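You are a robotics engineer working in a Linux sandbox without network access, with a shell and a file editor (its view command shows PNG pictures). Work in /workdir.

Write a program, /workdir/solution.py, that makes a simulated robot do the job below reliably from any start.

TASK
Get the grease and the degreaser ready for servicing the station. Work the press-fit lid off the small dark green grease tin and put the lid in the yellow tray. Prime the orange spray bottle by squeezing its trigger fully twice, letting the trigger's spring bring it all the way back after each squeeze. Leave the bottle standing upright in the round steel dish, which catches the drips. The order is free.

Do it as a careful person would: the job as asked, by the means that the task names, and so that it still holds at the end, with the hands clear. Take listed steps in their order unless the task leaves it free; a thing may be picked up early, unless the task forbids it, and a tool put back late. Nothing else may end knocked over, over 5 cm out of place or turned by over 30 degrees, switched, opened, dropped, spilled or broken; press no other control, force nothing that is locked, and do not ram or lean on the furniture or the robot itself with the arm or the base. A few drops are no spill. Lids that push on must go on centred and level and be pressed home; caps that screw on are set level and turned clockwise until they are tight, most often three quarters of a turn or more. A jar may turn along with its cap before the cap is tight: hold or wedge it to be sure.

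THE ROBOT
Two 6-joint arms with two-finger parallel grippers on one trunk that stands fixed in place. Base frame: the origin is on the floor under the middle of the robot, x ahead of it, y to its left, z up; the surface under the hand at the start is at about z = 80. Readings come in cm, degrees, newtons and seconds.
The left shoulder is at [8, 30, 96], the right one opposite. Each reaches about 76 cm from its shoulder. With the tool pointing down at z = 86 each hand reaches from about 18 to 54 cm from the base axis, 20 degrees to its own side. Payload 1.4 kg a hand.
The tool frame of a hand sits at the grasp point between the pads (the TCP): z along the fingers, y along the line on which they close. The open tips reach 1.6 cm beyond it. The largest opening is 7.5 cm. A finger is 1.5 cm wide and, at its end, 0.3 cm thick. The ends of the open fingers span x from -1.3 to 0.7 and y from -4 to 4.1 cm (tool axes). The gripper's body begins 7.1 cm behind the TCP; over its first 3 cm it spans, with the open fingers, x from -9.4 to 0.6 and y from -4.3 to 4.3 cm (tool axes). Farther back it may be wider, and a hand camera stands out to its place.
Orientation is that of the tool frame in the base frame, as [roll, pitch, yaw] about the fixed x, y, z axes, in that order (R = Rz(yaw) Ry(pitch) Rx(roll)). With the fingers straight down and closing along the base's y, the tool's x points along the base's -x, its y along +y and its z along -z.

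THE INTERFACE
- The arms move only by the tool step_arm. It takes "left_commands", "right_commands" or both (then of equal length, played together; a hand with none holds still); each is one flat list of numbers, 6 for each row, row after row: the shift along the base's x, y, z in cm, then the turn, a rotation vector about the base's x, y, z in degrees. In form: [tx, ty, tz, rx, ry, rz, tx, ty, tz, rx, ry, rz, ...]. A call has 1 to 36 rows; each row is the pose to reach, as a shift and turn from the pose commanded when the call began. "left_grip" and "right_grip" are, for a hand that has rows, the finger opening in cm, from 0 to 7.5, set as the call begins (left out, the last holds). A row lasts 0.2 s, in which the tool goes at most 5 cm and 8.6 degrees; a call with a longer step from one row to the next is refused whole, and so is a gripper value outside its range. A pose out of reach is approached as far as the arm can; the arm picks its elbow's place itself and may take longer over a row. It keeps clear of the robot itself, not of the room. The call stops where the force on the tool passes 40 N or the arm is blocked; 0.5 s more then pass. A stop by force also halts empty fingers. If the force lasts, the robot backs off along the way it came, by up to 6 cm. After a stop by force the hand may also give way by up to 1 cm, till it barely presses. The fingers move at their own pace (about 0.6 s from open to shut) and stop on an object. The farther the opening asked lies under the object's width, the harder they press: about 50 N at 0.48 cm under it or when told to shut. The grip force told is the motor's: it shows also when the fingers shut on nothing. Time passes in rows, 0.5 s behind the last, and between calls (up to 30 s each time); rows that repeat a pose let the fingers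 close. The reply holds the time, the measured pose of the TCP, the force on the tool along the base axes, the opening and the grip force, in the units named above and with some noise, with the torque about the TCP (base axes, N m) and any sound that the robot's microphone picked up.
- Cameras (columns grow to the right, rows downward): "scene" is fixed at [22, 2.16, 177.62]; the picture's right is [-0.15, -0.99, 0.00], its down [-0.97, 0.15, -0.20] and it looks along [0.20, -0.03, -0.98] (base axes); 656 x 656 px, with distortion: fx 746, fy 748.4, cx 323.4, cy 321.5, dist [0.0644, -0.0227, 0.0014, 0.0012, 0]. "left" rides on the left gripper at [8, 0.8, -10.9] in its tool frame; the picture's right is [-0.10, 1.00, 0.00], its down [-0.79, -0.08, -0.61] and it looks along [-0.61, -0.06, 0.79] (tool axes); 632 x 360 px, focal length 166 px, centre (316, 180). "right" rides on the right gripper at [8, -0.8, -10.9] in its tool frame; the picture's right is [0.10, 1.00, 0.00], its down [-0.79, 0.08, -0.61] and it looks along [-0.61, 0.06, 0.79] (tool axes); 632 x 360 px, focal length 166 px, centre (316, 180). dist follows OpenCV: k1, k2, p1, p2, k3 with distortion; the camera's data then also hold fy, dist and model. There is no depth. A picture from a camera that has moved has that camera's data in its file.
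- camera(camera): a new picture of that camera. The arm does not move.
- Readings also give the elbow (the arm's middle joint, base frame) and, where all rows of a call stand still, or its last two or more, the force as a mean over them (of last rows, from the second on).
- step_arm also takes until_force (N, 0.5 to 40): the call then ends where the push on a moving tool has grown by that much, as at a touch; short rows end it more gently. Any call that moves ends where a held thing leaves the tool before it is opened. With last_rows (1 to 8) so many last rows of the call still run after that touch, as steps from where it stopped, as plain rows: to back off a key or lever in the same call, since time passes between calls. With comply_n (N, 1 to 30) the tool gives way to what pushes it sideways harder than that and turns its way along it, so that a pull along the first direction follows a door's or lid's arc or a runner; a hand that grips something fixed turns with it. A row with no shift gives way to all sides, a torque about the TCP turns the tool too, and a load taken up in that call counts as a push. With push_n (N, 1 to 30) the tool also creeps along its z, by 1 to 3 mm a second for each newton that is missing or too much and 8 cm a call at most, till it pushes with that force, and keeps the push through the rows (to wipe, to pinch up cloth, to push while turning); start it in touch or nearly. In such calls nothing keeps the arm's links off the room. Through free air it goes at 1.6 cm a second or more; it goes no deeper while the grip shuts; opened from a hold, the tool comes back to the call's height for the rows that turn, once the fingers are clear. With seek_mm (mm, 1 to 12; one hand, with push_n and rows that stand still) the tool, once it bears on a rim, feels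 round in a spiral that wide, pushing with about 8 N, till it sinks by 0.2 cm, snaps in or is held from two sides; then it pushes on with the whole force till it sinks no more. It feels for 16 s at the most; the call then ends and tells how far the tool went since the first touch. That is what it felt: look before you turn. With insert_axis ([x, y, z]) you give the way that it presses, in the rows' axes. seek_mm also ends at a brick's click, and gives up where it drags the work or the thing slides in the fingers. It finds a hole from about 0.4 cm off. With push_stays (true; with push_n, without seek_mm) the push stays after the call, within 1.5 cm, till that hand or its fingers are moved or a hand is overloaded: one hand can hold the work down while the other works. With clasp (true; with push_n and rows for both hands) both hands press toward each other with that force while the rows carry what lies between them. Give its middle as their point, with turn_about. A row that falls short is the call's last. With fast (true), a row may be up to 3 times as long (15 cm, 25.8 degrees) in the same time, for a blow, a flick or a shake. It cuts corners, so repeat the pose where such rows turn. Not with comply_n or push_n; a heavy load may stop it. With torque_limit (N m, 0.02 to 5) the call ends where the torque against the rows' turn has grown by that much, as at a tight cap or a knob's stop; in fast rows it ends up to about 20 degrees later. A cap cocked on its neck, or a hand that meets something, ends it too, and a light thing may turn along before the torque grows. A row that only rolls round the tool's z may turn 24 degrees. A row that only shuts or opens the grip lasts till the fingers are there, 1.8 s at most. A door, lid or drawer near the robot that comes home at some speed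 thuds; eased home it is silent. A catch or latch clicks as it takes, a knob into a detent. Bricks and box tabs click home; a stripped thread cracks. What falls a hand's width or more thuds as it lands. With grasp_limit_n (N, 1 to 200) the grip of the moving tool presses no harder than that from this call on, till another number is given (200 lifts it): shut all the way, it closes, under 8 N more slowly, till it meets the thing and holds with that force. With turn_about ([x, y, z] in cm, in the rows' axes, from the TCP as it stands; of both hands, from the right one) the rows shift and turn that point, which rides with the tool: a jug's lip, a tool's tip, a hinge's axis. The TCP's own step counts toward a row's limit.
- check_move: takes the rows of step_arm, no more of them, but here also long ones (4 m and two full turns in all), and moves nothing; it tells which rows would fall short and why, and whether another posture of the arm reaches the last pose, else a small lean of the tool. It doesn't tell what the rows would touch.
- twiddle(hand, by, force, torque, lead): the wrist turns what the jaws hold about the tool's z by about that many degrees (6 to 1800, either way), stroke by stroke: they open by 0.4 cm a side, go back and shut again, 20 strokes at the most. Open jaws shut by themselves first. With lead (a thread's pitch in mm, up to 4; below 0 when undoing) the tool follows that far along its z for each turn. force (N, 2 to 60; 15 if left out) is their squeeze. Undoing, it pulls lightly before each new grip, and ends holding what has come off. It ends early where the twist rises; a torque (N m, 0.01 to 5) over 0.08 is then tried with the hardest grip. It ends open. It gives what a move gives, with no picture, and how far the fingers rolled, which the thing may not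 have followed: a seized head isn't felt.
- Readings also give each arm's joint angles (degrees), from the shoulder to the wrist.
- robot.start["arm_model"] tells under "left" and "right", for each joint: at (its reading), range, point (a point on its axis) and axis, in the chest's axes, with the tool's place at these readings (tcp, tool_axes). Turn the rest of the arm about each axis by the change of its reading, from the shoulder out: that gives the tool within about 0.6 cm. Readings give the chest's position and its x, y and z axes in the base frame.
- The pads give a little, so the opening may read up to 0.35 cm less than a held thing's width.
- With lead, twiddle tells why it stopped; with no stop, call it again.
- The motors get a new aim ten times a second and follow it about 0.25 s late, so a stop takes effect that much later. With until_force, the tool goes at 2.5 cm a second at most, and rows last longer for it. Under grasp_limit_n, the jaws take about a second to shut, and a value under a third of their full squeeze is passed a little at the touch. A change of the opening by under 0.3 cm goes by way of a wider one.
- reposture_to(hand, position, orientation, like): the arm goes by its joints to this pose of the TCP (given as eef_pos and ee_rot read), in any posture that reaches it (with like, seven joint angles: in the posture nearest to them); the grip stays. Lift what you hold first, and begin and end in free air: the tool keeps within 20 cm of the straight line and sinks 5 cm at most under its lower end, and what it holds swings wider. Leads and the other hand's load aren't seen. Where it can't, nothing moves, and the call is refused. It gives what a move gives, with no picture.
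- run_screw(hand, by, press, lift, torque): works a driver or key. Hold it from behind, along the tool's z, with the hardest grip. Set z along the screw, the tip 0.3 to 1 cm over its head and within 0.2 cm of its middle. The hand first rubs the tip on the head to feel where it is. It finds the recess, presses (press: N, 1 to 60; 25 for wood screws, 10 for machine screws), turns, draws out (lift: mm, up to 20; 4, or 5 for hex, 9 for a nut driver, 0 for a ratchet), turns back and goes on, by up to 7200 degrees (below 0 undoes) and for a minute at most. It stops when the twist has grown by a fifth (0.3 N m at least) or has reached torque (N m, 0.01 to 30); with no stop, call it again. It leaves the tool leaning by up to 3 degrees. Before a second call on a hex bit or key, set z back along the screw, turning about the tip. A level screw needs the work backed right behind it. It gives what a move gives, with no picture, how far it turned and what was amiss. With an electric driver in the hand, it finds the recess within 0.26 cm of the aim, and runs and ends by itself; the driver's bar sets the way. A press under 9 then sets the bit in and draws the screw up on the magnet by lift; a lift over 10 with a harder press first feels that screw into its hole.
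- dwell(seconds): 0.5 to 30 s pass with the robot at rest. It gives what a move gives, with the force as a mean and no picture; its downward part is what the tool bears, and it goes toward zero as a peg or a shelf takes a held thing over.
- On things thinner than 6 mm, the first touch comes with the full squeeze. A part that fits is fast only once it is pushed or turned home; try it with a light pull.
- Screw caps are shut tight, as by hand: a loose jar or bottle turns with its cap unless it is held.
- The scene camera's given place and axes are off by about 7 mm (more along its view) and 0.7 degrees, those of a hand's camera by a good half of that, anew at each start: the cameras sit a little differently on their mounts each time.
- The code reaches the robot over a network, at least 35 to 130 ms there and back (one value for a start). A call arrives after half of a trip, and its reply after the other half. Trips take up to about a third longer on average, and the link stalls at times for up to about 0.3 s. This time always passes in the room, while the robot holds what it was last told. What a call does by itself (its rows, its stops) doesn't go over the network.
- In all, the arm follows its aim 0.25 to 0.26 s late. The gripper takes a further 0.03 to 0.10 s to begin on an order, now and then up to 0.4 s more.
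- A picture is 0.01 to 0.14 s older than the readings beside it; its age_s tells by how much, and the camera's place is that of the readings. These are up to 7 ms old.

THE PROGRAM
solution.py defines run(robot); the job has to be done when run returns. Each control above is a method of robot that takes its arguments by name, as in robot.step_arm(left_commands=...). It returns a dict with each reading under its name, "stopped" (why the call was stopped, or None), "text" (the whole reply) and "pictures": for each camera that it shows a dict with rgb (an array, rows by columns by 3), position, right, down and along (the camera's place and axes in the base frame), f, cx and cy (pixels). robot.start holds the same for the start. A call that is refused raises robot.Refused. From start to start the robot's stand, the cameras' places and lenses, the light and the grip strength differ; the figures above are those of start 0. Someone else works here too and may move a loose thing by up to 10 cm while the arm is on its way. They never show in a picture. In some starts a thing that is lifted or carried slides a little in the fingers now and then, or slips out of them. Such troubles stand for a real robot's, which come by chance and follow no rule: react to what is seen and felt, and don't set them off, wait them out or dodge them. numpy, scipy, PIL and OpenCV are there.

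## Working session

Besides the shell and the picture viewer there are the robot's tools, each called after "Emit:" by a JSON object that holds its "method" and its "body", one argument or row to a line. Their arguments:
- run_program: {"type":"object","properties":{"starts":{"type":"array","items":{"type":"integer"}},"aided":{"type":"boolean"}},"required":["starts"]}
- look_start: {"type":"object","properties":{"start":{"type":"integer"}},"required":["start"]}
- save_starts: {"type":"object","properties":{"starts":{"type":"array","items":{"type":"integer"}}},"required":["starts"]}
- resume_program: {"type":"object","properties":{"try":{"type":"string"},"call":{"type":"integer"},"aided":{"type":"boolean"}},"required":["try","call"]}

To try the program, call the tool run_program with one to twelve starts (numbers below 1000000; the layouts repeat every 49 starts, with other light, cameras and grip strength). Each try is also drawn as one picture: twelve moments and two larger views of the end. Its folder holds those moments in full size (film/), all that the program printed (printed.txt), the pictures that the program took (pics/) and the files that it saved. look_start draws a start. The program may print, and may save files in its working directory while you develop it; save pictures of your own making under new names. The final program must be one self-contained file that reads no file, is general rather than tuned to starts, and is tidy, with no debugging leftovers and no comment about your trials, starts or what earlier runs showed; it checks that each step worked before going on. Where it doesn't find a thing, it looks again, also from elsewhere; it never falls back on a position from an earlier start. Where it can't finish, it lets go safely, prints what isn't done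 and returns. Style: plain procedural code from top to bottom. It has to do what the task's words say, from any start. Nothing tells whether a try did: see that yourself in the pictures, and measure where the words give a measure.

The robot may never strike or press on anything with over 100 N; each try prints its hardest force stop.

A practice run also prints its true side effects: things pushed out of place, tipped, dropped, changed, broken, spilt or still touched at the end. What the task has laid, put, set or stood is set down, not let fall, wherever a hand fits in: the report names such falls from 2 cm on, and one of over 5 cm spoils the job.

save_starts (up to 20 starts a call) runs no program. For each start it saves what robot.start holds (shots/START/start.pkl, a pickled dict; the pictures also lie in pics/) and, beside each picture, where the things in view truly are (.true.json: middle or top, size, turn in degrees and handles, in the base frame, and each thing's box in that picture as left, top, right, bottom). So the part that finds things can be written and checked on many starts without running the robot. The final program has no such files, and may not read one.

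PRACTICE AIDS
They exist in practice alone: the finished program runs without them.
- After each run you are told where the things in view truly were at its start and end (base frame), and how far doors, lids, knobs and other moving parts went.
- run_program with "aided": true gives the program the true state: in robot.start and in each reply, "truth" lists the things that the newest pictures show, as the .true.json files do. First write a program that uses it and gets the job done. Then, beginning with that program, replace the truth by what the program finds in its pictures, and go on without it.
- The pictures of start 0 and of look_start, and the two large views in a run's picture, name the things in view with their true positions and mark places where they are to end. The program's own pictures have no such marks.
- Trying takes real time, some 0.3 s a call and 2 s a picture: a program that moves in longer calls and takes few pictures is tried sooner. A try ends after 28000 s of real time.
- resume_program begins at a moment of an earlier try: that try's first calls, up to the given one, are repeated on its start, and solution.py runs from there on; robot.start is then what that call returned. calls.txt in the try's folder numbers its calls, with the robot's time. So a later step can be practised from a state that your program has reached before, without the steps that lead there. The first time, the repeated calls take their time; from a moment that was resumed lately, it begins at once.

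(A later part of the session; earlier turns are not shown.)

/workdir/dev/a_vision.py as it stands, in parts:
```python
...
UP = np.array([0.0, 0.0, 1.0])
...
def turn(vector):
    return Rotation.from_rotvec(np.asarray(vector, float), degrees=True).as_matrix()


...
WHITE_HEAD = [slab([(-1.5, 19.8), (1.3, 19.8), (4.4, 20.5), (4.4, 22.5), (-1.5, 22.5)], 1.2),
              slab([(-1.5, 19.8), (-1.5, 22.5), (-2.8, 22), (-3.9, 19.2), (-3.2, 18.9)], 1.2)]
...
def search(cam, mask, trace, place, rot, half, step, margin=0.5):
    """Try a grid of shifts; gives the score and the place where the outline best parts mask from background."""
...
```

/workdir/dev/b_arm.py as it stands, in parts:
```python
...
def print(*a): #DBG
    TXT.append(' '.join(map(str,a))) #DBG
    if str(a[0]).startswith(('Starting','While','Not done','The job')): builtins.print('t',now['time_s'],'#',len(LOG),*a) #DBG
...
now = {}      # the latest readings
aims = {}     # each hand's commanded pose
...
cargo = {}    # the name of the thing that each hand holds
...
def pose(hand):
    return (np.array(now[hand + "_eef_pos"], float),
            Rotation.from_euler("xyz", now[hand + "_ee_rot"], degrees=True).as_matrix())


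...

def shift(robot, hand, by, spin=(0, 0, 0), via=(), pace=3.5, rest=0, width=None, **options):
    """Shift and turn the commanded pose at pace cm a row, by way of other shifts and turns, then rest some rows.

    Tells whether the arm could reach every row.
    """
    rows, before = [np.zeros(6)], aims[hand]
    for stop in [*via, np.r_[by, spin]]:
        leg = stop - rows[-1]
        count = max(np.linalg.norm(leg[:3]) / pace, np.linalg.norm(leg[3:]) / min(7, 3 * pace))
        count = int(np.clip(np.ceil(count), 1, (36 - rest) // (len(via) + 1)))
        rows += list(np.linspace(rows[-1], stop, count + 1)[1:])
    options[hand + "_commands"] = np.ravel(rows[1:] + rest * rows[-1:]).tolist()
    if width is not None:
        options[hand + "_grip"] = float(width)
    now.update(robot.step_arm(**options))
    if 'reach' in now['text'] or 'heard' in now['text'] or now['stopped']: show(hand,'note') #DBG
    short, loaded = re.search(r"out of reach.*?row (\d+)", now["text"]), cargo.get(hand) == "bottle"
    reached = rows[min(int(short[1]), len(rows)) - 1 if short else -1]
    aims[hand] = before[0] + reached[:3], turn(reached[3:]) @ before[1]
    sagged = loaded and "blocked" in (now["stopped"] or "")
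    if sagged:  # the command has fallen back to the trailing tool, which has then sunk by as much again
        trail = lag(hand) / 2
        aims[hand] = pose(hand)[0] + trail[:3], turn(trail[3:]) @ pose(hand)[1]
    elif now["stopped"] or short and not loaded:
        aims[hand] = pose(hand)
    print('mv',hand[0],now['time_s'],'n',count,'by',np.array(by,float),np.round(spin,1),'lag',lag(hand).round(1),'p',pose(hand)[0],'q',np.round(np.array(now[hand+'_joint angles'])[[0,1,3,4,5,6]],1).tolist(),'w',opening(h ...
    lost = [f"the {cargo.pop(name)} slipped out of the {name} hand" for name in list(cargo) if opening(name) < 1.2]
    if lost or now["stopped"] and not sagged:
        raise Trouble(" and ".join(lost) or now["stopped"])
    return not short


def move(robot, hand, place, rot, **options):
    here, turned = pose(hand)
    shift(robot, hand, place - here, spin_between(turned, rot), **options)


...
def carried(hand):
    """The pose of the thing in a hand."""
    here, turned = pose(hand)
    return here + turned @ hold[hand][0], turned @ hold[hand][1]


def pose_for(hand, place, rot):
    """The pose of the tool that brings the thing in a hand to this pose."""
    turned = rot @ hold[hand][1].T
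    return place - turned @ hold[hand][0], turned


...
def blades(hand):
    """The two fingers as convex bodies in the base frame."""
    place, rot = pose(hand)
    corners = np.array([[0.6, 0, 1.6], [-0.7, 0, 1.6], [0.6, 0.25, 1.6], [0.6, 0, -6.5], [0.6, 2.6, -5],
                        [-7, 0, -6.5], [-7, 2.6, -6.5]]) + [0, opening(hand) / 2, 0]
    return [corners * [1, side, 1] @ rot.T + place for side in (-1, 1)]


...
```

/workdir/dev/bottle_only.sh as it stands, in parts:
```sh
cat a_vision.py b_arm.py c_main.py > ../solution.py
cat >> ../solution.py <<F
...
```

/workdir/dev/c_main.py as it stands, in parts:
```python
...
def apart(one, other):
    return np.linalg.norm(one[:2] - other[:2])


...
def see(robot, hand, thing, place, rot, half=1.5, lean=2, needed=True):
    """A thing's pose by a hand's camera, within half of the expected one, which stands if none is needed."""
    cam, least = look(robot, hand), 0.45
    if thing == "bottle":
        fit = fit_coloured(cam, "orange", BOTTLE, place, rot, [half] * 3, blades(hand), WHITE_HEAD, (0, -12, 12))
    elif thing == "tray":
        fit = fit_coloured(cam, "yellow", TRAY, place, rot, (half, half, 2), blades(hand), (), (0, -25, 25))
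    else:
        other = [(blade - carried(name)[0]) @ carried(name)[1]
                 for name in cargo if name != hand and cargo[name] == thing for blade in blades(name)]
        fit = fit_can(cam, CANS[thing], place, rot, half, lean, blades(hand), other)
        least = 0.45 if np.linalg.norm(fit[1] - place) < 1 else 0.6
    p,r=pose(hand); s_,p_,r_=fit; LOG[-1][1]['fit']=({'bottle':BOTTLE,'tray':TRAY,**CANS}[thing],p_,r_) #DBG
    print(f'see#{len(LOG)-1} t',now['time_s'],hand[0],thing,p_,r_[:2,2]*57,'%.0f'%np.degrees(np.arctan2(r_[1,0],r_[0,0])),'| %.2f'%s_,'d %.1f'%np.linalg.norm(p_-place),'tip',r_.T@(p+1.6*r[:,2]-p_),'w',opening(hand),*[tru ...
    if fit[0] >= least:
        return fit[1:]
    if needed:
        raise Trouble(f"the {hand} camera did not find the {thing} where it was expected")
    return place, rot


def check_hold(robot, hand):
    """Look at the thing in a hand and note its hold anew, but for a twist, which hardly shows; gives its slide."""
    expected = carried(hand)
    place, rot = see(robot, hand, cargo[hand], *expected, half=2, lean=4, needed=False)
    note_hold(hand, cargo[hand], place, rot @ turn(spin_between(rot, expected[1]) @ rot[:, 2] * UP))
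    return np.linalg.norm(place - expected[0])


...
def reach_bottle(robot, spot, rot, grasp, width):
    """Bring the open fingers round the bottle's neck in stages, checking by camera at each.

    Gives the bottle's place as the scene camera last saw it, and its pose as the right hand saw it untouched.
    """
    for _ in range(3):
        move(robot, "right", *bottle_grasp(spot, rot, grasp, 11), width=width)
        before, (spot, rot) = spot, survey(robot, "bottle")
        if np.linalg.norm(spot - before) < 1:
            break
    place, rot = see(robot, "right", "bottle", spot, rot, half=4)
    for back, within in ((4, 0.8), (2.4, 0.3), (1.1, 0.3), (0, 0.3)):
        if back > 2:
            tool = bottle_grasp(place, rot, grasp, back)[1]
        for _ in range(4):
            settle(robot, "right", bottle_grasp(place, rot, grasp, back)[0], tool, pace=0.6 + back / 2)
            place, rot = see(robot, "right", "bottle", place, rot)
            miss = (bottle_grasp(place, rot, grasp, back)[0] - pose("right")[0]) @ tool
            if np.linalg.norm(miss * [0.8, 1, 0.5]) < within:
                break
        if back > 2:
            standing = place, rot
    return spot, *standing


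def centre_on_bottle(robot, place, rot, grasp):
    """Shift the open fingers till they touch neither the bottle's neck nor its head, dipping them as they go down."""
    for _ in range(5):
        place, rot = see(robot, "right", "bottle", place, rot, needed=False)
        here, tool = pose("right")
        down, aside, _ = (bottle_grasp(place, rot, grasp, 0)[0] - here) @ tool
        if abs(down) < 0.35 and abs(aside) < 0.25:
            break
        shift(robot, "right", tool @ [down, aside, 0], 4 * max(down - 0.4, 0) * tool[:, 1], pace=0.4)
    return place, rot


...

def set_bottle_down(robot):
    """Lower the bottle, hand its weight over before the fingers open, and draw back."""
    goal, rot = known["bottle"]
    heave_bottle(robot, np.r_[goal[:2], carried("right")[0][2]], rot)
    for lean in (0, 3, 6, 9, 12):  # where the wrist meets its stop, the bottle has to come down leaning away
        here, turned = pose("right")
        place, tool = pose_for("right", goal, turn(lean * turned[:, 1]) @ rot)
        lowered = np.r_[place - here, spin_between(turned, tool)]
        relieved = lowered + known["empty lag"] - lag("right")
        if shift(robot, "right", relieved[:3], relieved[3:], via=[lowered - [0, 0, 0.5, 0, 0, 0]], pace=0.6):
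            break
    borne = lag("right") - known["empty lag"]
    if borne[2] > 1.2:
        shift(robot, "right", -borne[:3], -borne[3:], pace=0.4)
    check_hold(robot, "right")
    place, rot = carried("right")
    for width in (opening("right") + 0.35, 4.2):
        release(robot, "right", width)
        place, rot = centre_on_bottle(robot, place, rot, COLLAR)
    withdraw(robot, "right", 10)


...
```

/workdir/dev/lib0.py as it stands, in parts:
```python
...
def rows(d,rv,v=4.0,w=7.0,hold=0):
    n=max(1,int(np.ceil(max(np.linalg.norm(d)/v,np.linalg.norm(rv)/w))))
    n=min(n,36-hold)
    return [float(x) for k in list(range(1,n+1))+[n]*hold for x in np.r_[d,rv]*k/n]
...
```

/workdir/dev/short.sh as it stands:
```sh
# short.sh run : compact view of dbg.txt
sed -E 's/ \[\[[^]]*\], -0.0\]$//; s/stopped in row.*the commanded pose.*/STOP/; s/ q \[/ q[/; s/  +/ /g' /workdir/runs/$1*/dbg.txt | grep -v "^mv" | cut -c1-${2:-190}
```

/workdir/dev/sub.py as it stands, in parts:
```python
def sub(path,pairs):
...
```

```bash
cd /workdir/dev; cp a_vision.py a_vision_044.py; cp b_arm.py b_arm_043.py; cp c_main.py c_main_043.py; cat > ed.py <<'E'
from sub import sub
sub('b_arm.py',[
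('''    rows, before = [np.zeros(6)], aims[hand]
''','''    rows, commanded, measured = [np.zeros(6)], aims[hand], pose(hand)
'''),
(('''    short, loaded = re.search(''','''    print('mv',hand[0]'''),
'''    short, loaded = re.search(r"out of reach.*?row (\\d+)", now["text"]), cargo.get(hand) == "bottle"
    sagged = loaded and re.search(r"row (\\d+).*blocked", now["stopped"] or "")
    if sagged:  # the command has fallen back to where the trailing tool was
        aims[hand] = shifted(measured, rows[:int(sagged[1]) + 1][-1])
    elif now["stopped"] or short and not loaded:
        aims[hand] = pose(hand)
    else:
        aims[hand] = shifted(commanded, rows[:int(short[1]) if short else None][-1])
'''),
('''def shift(robot, hand, by,''','''def shifted(start, row):
    return start[0] + row[:3], turn(row[3:]) @ start[1]


def shift(robot, hand, by,'''),
('''    return not short
''','''    return not short and not sagged
'''),
('''    Tells whether the arm could reach every row.''','''    Tells whether the arm got through every row.'''),
])
sub('c_main.py',[
('blades(hand), WHITE_HEAD, (0, -12, 12))','blades(hand), WHITE_HEAD)'),
(('''    for _ in range(4):
        if np.linalg.norm(carried("right")[0] - place) > 1.2:''','''def set_bottle_down'''),
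'''    for _ in range(4):
        here, _ = carried("right")
        if apart(here, place) > 2.5 or here[2] < place[2] - 1.2:
            move(robot, "right", *pose_for("right", place + UP, rot), pace=1.5)
            check_hold(robot, "right")


'''),
('''        if abs(down) < 0.35 and abs(aside) < 0.25:
''','''        if abs(down) < 0.35 and abs(aside) < 0.25 or now["right_grip_force"] > 5:
'''),
])
E
cat sub.py; python ed.py; sed -n 45,85p b_arm.py; grep -n "def heave_bottle" -A14 c_main.py
```

```text
def sub(path,pairs):
    s=open(path).read()
    for a,b in pairs:
        if type(a) is tuple:
            i=s.index(a[0]); j=s.index(a[1],i) if a[1] else len(s); s=s[:i]+b+s[j:]
        else:
            assert s.count(a)==1,(path,s.count(a),a)
            s=s.replace(a,b)
    open(path,'w').write(s)

def spin_between(old, new):
    return Rotation.from_matrix(new @ old.T).as_rotvec(degrees=True)


def shifted(start, row):
    return start[0] + row[:3], turn(row[3:]) @ start[1]


def shift(robot, hand, by, spin=(0, 0, 0), via=(), pace=3.5, rest=0, width=None, **options):
    """Shift and turn the commanded pose at pace cm a row, by way of other shifts and turns, then rest some rows.

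    Tells whether the arm got through every row.
    """
    rows, commanded, measured = [np.zeros(6)], aims[hand], pose(hand)
    for stop in [*via, np.r_[by, spin]]:
        leg = stop - rows[-1]
        count = max(np.linalg.norm(leg[:3]) / pace, np.linalg.norm(leg[3:]) / min(7, 3 * pace))
        count = int(np.clip(np.ceil(count), 1, (36 - rest) // (len(via) + 1)))
        rows += list(np.linspace(rows[-1], stop, count + 1)[1:])
    options[hand + "_commands"] = np.ravel(rows[1:] + rest * rows[-1:]).tolist()
    if width is not None:
        options[hand + "_grip"] = float(width)
    now.update(robot.step_arm(**options))
    if 'reach' in now['text'] or 'heard' in now['text'] or now['stopped']: show(hand,'note') #DBG
    short, loaded = re.search(r"out of reach.*?row (\d+)", now["text"]), cargo.get(hand) == "bottle"
    sagged = loaded and re.search(r"row (\d+).*blocked", now["stopped"] or "")
    if sagged:  # the command has fallen back to where the trailing tool was
        aims[hand] = shifted(measured, rows[:int(sagged[1]) + 1][-1])
    elif now["stopped"] or short and not loaded:
        aims[hand] = pose(hand)
    else:
        aims[hand] = shifted(commanded, rows[:int(short[1]) if short else None][-1])
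    print('mv',hand[0],now['time_s'],'n',count,'by',np.array(by,float),np.round(spin,1),'lag',lag(hand).round(1),'p',pose(hand)[0],'q',np.round(np.array(now[hand+'_joint angles'])[[0,1,3,4,5,6]],1).tolist(),'w',opening(hand)) #DBG
    lost = [f"the {cargo.pop(name)} slipped out of the {name} hand" for name in list(cargo) if opening(name) < 1.2]
    if lost or now["stopped"] and not sagged:
        raise Trouble(" and ".join(lost) or now["stopped"])
    return not short and not sagged


def move(robot, hand, place, rot, **options):
166:def heave_bottle(robot, place, rot):
167-    """Carry the bottle in few brisk moves: the arm trails so far under it that a slow finish counts as blocked."""
168-    for _ in range(4):
169-        here, _ = carried("right")
170-        if apart(here, place) > 2.5 or here[2] < place[2] - 1.2:
171-            move(robot, "right", *pose_for("right", place + UP, rot), pace=1.5)
172-            check_hold(robot, "right")
173-
174-
175-def set_bottle_down(robot):
176-    """Lower the bottle, hand its weight over before the fingers open, and draw back."""
177-    goal, rot = known["bottle"]
178-    heave_bottle(robot, np.r_[goal[:2], carried("right")[0][2]], rot)
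179-    for lean in (0, 3, 6, 9, 12):  # where the wrist meets its stop, the bottle has to come down leaning away
180-        here, turned = pose("right")
```

```bash
cd /workdir/runs; grep -l -i "slipped\|left the tool\|thud" */printed.txt */dbg.txt 2>/dev/null | head -40; ls | wc -l; ls 043_start116
```

```text
013_start4/printed.txt
015_start4/printed.txt
018_start9/printed.txt
020_start11/printed.txt
020_start9/printed.txt
024_start11/printed.txt
038_start11/printed.txt
043_start116/printed.txt
018_start9/dbg.txt
020_start11/dbg.txt
020_start9/dbg.txt
024_start11/dbg.txt
038_start11/dbg.txt
043_start116/dbg.txt
104
calls.txt
dbg.txt
film
film.png
log.pkl
pics
printed.txt
solution.py
```

```bash
cd /workdir/runs; for r in 013_start4 015_start4 018_start9 020_start11 020_start9 024_start11 038_start11 038_start9; do echo "== $r"; grep -i "slipped\|left the tool\|thud\|Starting\|While\|Not done\|job is" $r/printed.txt | cut -c1-250 | head -8; done
```

```text
== 013_start4
note       l t 187.4 p [52.88, 20.74, 96.3] F [0.6, 0.2, -1.2] w 0.02 44.1 q [-2, 40, 63, 59, 46, -20] stopped in row 3 (left hand): the held thing left the tool; the commanded pose is now the measured one ['stopped in row 3 (left hand): the held thi
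Not done: the left arm was stopped: stopped in row 3 (left hand): the held thing left the tool; the commanded pose is now the measured one
== 015_start4
note       l t 187.3 p [52.88, 20.76, 96.42] F [0.4, -0.3, 0.3] w 0.0 43.8 q [-2, 40, 63, 59, 46, -20] stopped in row 3 (left hand): the held thing left the tool; the commanded pose is now the measured one ['stopped in row 3 (left hand): the held thi
TROUBLE the left arm was stopped: stopped in row 3 (left hand): the held thing left the tool; the commanded pose is now the measured one
== 018_start9
t 163.1 # 45 Starting a step anew: the left camera did not find the tin where it was expected
t 174.1 # 46 While letting go: the left arm was stopped: stopped in row 11 (left hand): the arm was blocked; the commanded pose is now the measured one
t 226.7 # 61 Starting a step anew: the left fingers missed the tin
t 239.1 # 62 While letting go: the left arm was stopped: stopped in row 10 (left hand): the arm was blocked; the commanded pose is now the measured one
t 280.0 # 75 Starting a step anew: the left camera did not find the tin where it was expected
t 335.1 # 90 Starting a step anew: the left camera did not find the tin where it was expected
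t 357.7 # 95 Starting a step anew: the open tin was not found
t 368.8 # 100 Starting a step anew: the open tin was not found
== 020_start11
t 201.9 # 49 Starting a step anew: the left arm was stopped: stopped in row 2 (left hand): the held thing left the tool; the commanded pose is now the measured one
t 221.4 # 57 Starting a step anew: the tin was not found
t 232.5 # 65 Starting a step anew: the tin was not found
t 243.7 # 73 Starting a step anew: the tin was not found
t 254.2 # 78 Starting a step anew: the open tin was not found
t 265.1 # 83 Starting a step anew: the open tin was not found
t 275.9 # 88 Starting a step anew: the open tin was not found
t 286.1 # 93 Starting a step anew: the open tin was not found
== 020_start9
t 207.1 # 50 Starting a step anew: the left arm was stopped: stopped in row 8 (left hand): the held thing left the tool; the commanded pose is now the measured one
t 358.9 # 92 The job is done.
== 024_start11
t 39.8 # 9 Starting a step anew: stopped in row 1 (right hand): the arm was blocked; the commanded pose is now the measured one
t 42.0 # 10 While letting go: the bottle slipped out of the right hand
t 42.7 # 10 While letting go: stopped in row 1 (right hand): the held thing left the tool; the commanded pose is now the measured one
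t 68.1 # 15 Starting a step anew: the bottle was not found
t 86.9 # 21 Starting a step anew: the bottle was not found
t 104.5 # 27 Starting a step anew: the bottle was not found
t 122.9 # 33 Starting a step anew: the bottle was not found
t 140.4 # 39 Starting a step anew: the bottle was not found
== 038_start11
t 261.9 # 72 Starting a step anew: the left fingers missed the open tin
t 268.5 # 73 While letting go: stopped in row 1 (left hand): the held thing left the tool; the commanded pose is now the measured one
t 327.6 # 87 While letting go: the left fingers missed the open tin
t 387.6 # 101 While letting go: the left fingers missed the open tin
t 394.1 # 101 While letting go: stopped in row 3 (left hand): the held thing left the tool; the commanded pose is now the measured one
t 421.5 # 107 Starting a step anew: the left camera did not find the open tin where it was expected
t 467.4 # 124 The job is done.
== 038_start9
t 269.7 # 68 Starting a step anew: the lid did not come off
t 313.8 # 78 Starting a step anew: stopped in row 3 (left hand): the force on the tool passed its limit at 40 N (the readings are from after the stop); the commanded pose is now the measured one
t 333.1 # 83 Starting a step anew: the open tin was not found
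t 343.5 # 88 Starting a step anew: the open tin was not found
t 354.0 # 93 Starting a step anew: the open tin was not found
t 364.9 # 98 Starting a step anew: the open tin was not found
t 375.8 # 103 Starting a step anew: the open tin was not found
t 386.6 # 108 Starting a step anew: the open tin was not found
```

```bash
cd /workdir/dev; cat a_vision.py b_arm.py c_main.py > ../solution.py; python -c "import ast;ast.parse(open('../solution.py').read())"; sh short.sh 038_start9 200 | grep -n -A45 "popped" | head -90
```

```text
(no output)
```

```bash
cd /workdir/dev; sh short.sh 038_start9 200 | tail -n +62 | head -75; cat ../runs/038_start9/printed.txt | tail -12 | cut -c1-600
```

```text
see#53 t 183.4 r tin [52.55 11.2 81.83] [21.5 15.44] -40 | 0.57 d 0.6 tip [-0.04 -3.34 1.62] w 7.5 [[53.2, 10.9, 84.0], -86.0, 26]
see#54 t 187.5 r tin [52.9 10.95 81.9 ] [21.75 15.07] -40 | 0.70 d 0.4 tip [-0.44 -3.94 1.3 ] w 7.5 [[53.2, 10.9, 84.1], -86.0, 26]
see#55 t 191.3 r tin [52.48 11.22 81.94] [22.28 14.87] -40 | 0.64 d 0.5 tip [ 0.56 -1.41 1.35] w 7.5 [[53.2, 10.9, 84.1], -86.0, 26]
see#56 t 195.4 r tin [52.52 11.07 81.98] [22.16 15.02] -40 | 0.65 d 0.2 tip [-0.12 -1.29 0.99] w 7.5 [[53.2, 10.9, 84.1], -86.0, 26]
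see#57 t 198.7 r tin [52.32 11.13 82.09] [22.57 15.59] -40 | 0.75 d 0.2 tip [0.19 0.7 1.15] w 7.5 [[53.2, 10.9, 84.1], -86.0, 26]
note r t 202.3 p [52.33, 10.59, 83.21] F [-1.0, -0.8, 1.5] w 4.36 36.4 q[37, 51, 85, -14, 75, 0] ['heard: pop']
grip r t 202.3 p [52.33, 10.59, 83.21] F [-1.0, -0.8, 1.5] w 4.36 36.4 q[37, 51, 85, -14, 75, 0] ['heard: pop']
see#58 t 202.3 r tin [52.29 10.89 81.8 ] [22.65 16.37] -40 | 0.88 d 0.4 tip [0.02 0.74 1.09] w 4.36 [[53.2, 10.8, 83.8], -86.0, 27]
see#59 t 202.3 l tin [52.27 10.72 81.85] [20.89 18.39] -39 | 0.91 d 0.9 tip [0.74 0.16 3.3 ] w 4.62 [[53.2, 10.8, 83.8], -86.0, 27]
see#60 t 211.2 l tin [51.95 10.14 81.45] [21.07 18.91] -39 | 0.91 d 0.8 tip [-3.97 0.2 11.22] w 6.52 [[53.1, 10.9, 83.8], -85.0, 27]
see#61 t 215.3 l tin [51.99 10.06 81.34] [21.13 19.1 ] -39 | 0.92 d 0.1 tip [-2.45 -0.08 7.77] w 6.52 [[53.1, 10.9, 83.8], -85.0, 27]
see#62 t 219.4 l tin [51.87 10.01 81.06] [21.42 19.36] -39 | 0.92 d 0.3 tip [-0.9 0.18 5.81] w 6.51 [[52.9, 10.8, 83.5], -85.0, 28]
 settle left [ 0.63 0.17 -0.38] [-0.25 1.36 -0.34]
see#63 t 223.7 l tin [52.08 9.43 80.81] [21.81 19.81] -39 | 0.91 d 0.7 tip [-0.12 0.78 4.27] w 6.46 [[53.1, 10.3, 83.2], -85.0, 28]
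 settle left [ 0.42 0.32 -0.08] [-0.5 0.37 -0.53]
see#64 t 227.5 l tin [52.09 9.13 80.95] [22.28 19.88] -40 | 0.91 d 0.3 tip [-0.07 0.75 4.14] w 6.47 [[53.2, 10.1, 83.2], -85.0, 28]
 settle left [ 0.31 0.26 -0.21] [-0.58 0.59 -0.05]
see#65 t 231.5 l tin [51.95 8.87 80.96] [22.74 19.72] -40 | 0.91 d 0.3 tip [0. 0.7 4.12] w 6.41 [[53.3, 9.9, 83.2], -85.0, 28]
 settle left [ 0.33 0.25 -0.18] [-0.37 0.41 -0.18]
see#66 t 235.3 l tin [51.84 8.65 81.01] [23.14 19.61] -40 | 0.91 d 0.3 tip [0.03 0.67 4.1 ] w 6.37 [[53.4, 9.7, 83.2], -85.0, 28]
grip l t 238.1 p [53.48, 10.64, 85.44] F [10.1, 13.7, 2.2] w 4.6 36.0 q[12, 59, 50, 58, 53, -14] 
see#67 t 238.1 l tin [51.83 8.63 80.93] [23. 17.89] -41 | 0.81 d 0.1 tip [ 0.27 -0.02 3.82] w 4.6 [[53.3, 9.5, 83.2], -87.0, 25]
 gap -0.61 [1.6, 13.7, -1.8] 4.59 4.34
 gap -0.53 [9.4, 10.9, -3.0] 4.59 4.34
 gap -0.46 [7.8, 10.3, -3.8] 4.59 4.34
 gap -0.41 [6.4, 9.0, -5.9] 4.59 4.34
 gap -0.31 [6.9, 7.9, -7.4] 4.59 4.34
 gap -0.26 [10.1, 6.3, -7.0] 4.59 4.34
 gap -0.16 [6.7, 6.7, -8.8] 4.59 4.34
 gap -0.10 [6.6, 7.1, -7.8] 4.59 4.34
 gap 0.05 [14.4, 4.8, -5.0] 4.59 4.34
 gap 0.39 [15.1, 4.6, -5.9] 4.59 4.34
 gap 0.44 [14.1, 5.7, -8.2] 4.59 4.34
note l t 264.7 p [55.37, 12.57, 90.33] F [12.7, 5.2, -7.3] w 4.59 51.7 q[9, 69, 20, 79, 52, -17] ['left hand out of reach, approached as far as the arm can: row 1 (row 1: joint 4 at its end (1 is at t
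 gap 1.09 [11.2, 6.0, -9.1] 4.59 4.34
note l t 266.5 p [55.65, 12.74, 91.35] F [-0.1, 8.0, -8.8] w 4.59 52.7 q[9, 68, 19, 79, 52, -17] ['left hand out of reach, approached as far as the arm can: row 2 (row 2: joint 4 at its end (1 is at t
 gap 2.32 [-0.5, 7.8, -7.0] 4.59 4.34
note l t 268.5 p [55.88, 12.54, 91.92] F [-4.6, 9.5, -6.3] w 4.59 52.0 q[9, 60, 34, 68, 51, -16] ['left hand out of reach, approached as far as the arm can: row 3 (row 3: the arm would meet the other 
Starting a step anew: the lid did not come off
 l t 269.7 p [54.49, 12.81, 90.11] F [-11.6, 9.3, -10.5] w 4.6 52.9 q[9, 61, 36, 70, 52, -16] 
 r t 269.7 p [52.69, 11.55, 85.92] F [0.2, -3.9, 5.2] w 4.34 52.3 q[37, 49, 85, -16, 73, 1] 
('degreaser bottle', [[57.0, -18.8, 92.6], -73.0, 0]) ('grease tin', [[53.6, 11.7, 86.8], -88.0, 17]) ('grease tin lid', [[54.2, 12.5, 89.8], -86.0, 28])
see#69 t 286.0 l tin [60.51 7.75 83.12] [6.31 1.03] -39 | 0.54 d 3.9 tip [-2.05 -0.06 0.78] w 4.59 [[54.2, 14.0, 82.5], -63.0, 0]
tin down l t 288.4 p [58.32, 9.62, 84.16] F [-0.5, 0.2, 2.4] w 4.59 52.4 q[19, 60, 46, 49, 78, -17] 
[[54.2, 14.0, 82.5], -63.0, 0]
find#71 open tin 0.98 [53.94 14.45 80. ] 0 0.23 [59.78 27.53 80. ] 0 [[54.2, 14.0, 82.5], -63.0, 0]
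find#72 open tin 0.98 [53.94 14.46 80. ] 0 0.21 [59.82 27.57 80. ] 0 [[54.2, 14.0, 82.5], -63.0, 0]
find#73 tray 1.00 [55.78 23.45 80. ] -2 [[56.0, 23.0, 80.6], -90.0, 0]
find#74 lid 1.00 [58.17 9.27 80. ] 0 [[58.5, 9.0, 80.5], -90.0, 0]
see#75 t 301.6 l lid [59.68 8.99 76.94] [ 1.65 -0.41] -21 | 0.79 d 3.4 tip [-6.35 -0.25 9.73] w 7.5 [[58.5, 9.0, 80.5], -90.0, 0]
 settle left [ 0.87 -0.21 0.92] [0.21 2.07 0.15]
see#76 t 307.4 l lid [59.47 9.32 77.86] [ 2.97 -0.73] -21 | 0.68 d 1.0 tip [-1.19 -0.11 4.24] w 7.51 [[58.5, 9.0, 80.5], -90.0, 0]
see#77 t 311.5 l lid [59.25 9.17 77.87] [ 3.41 -1.21] -22 | 0.68 d 0.3 tip [-2.47 0.34 3.92] w 7.51 [[58.5, 9.0, 80.5], -90.0, 0]
note l t 313.8 p [56.51, 10.49, 81.05] F [0.1, 0.1, 0.7] w 7.5 0.0 q[21, 56, 62, 38, 90, 0] STOP
Starting a step anew: STOP
 l t 313.8 p [56.51, 10.49, 81.05] F [0.1, 0.1, 0.7] w 7.5 0.0 q[21, 56, 62, 38, 90, 0] STOP
 r t 313.8 p [32.71, -34.17, 99.76] F [-0.1, 0.2, -1.0] w 5.64 0.1 q[-20, -59, 165, -5, 70, -3] STOP
('degreaser bottle', [[57.0, -18.8, 92.6], -73.0, 0]) ('grease tin', [[50.9, 13.5, 82.2], -83.0, 89]) ('grease tin lid', [[58.5, 9.0, 80.5], -90.0, 0])
find#79 open tin 0.23 [59.81 27.47 80. ] 0 [[50.9, 13.5, 82.2], -83.0, 89]
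find#80 open tin 0.24 [59.8 27.48 80. ] 0 [[50.9, 13.5, 82.2], -83.0, 89]
find#81 open tin 0.44 [45.76 27.16 80. ] 0 [[50.9, 13.5, 82.2], -83.0, 89]
find#82 open tin 0.34 [58.26 17.83 80. ] 0 [[50.9, 13.5, 82.2], -83.0, 89]
Starting a step anew: the open tin was not found
 l t 333.1 p [31.04, 33.98, 99.0] F [2.5, 0.4, 1.5] w 7.5 0.0 q[-10, -17, 118, 55, 86, -9] ['stops so far: 1, the hardest at 40 N']
 r t 333.1 p [32.88, -34.14, 100.17] F [1.6, 2.4, 2.9] w 5.64 0.0 q[-20, -58, 164, -5, 70, -4] ['stops so far: 1, the hardest at 40 N']
('degreaser bottle', [[57.0, -18.8, 92.6], -73.0, 0]) ('grease tin', [[50.9, 13.5, 82.2], -83.0, 89]) ('grease tin lid', [[58.5, 9.0, 80.5], -90.0, 0])
find#84 open tin 0.29 [ 62.23 -20.6 80. ] 0 0.23 [59.8 27.5 80. ] 0 [[50.9, 13.5, 82.2], -83.0, 89]
find#85 open tin 0.23 [59.81 27.49 80. ] 0 [[50.9, 13.5, 82.2], -83.0, 89]
find#86 open tin 0.44 [45.8 27.17 80. ] 0 [[50.9, 13.5, 82.2], -83.0, 89]
find#87 open tin 0.38 [53.02 17.66 80. ] 0 [[50.9, 13.5, 82.2], -83.0, 89]
Starting a step anew: the open tin was not found
 l t 343.5 p [31.16, 33.94, 99.13] F [2.8, -0.4, 2.3] w 7.5 0.0 q[-10, -17, 117, 55, 86, -8] ['stops so far: 1, the hardest at 40 N']
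 r t 343.5 p [32.73, -34.19, 100.18] F [2.2, 2.3, 3.0] w 5.64 0.1 q[-21, -58, 164, -4, 69, -4] ['stops so far: 1, the hardest at 40 N']
('degreaser bottle', [[57.0, -18.8, 92.6], -73.0, 0]) ('grease tin', [[50.9, 13.5, 82.2], -83.0, 89]) ('grease tin lid', [[58.5, 9.0, 80.5], -90.0, 0])
find#89 open tin 0.23 [59.79 27.52 80. ] 0 [[50.9, 13.5, 82.2], -83.0, 89]
t 364.9 # 98 Starting a step anew: the open tin was not found
t 375.8 # 103 Starting a step anew: the open tin was not found
t 386.6 # 108 Starting a step anew: the open tin was not found
t 397.4 # 113 Starting a step anew: the open tin was not found
t 408.5 # 118 Starting a step anew: the open tin was not found
t 419.6 # 123 Starting a step anew: the open tin was not found
t 438.0 # 134 Starting a step anew: the left camera did not find the tin where it was expected
t 465.9 # 141 Starting a step anew: the left camera did not find the tin where it was expected
t 493.3 # 148 Starting a step anew: the left camera did not find the tin where it was expected
t 529.6 # 157 Starting a step anew: the left camera did not find the tin where it was expected
t 559.8 # 164 Starting a step anew: the left camera did not find the tin where it was expected
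t 578.6 # 165 Not done: take the lid off the tin; put the lid in the tray; leave the tin standing in its place
```

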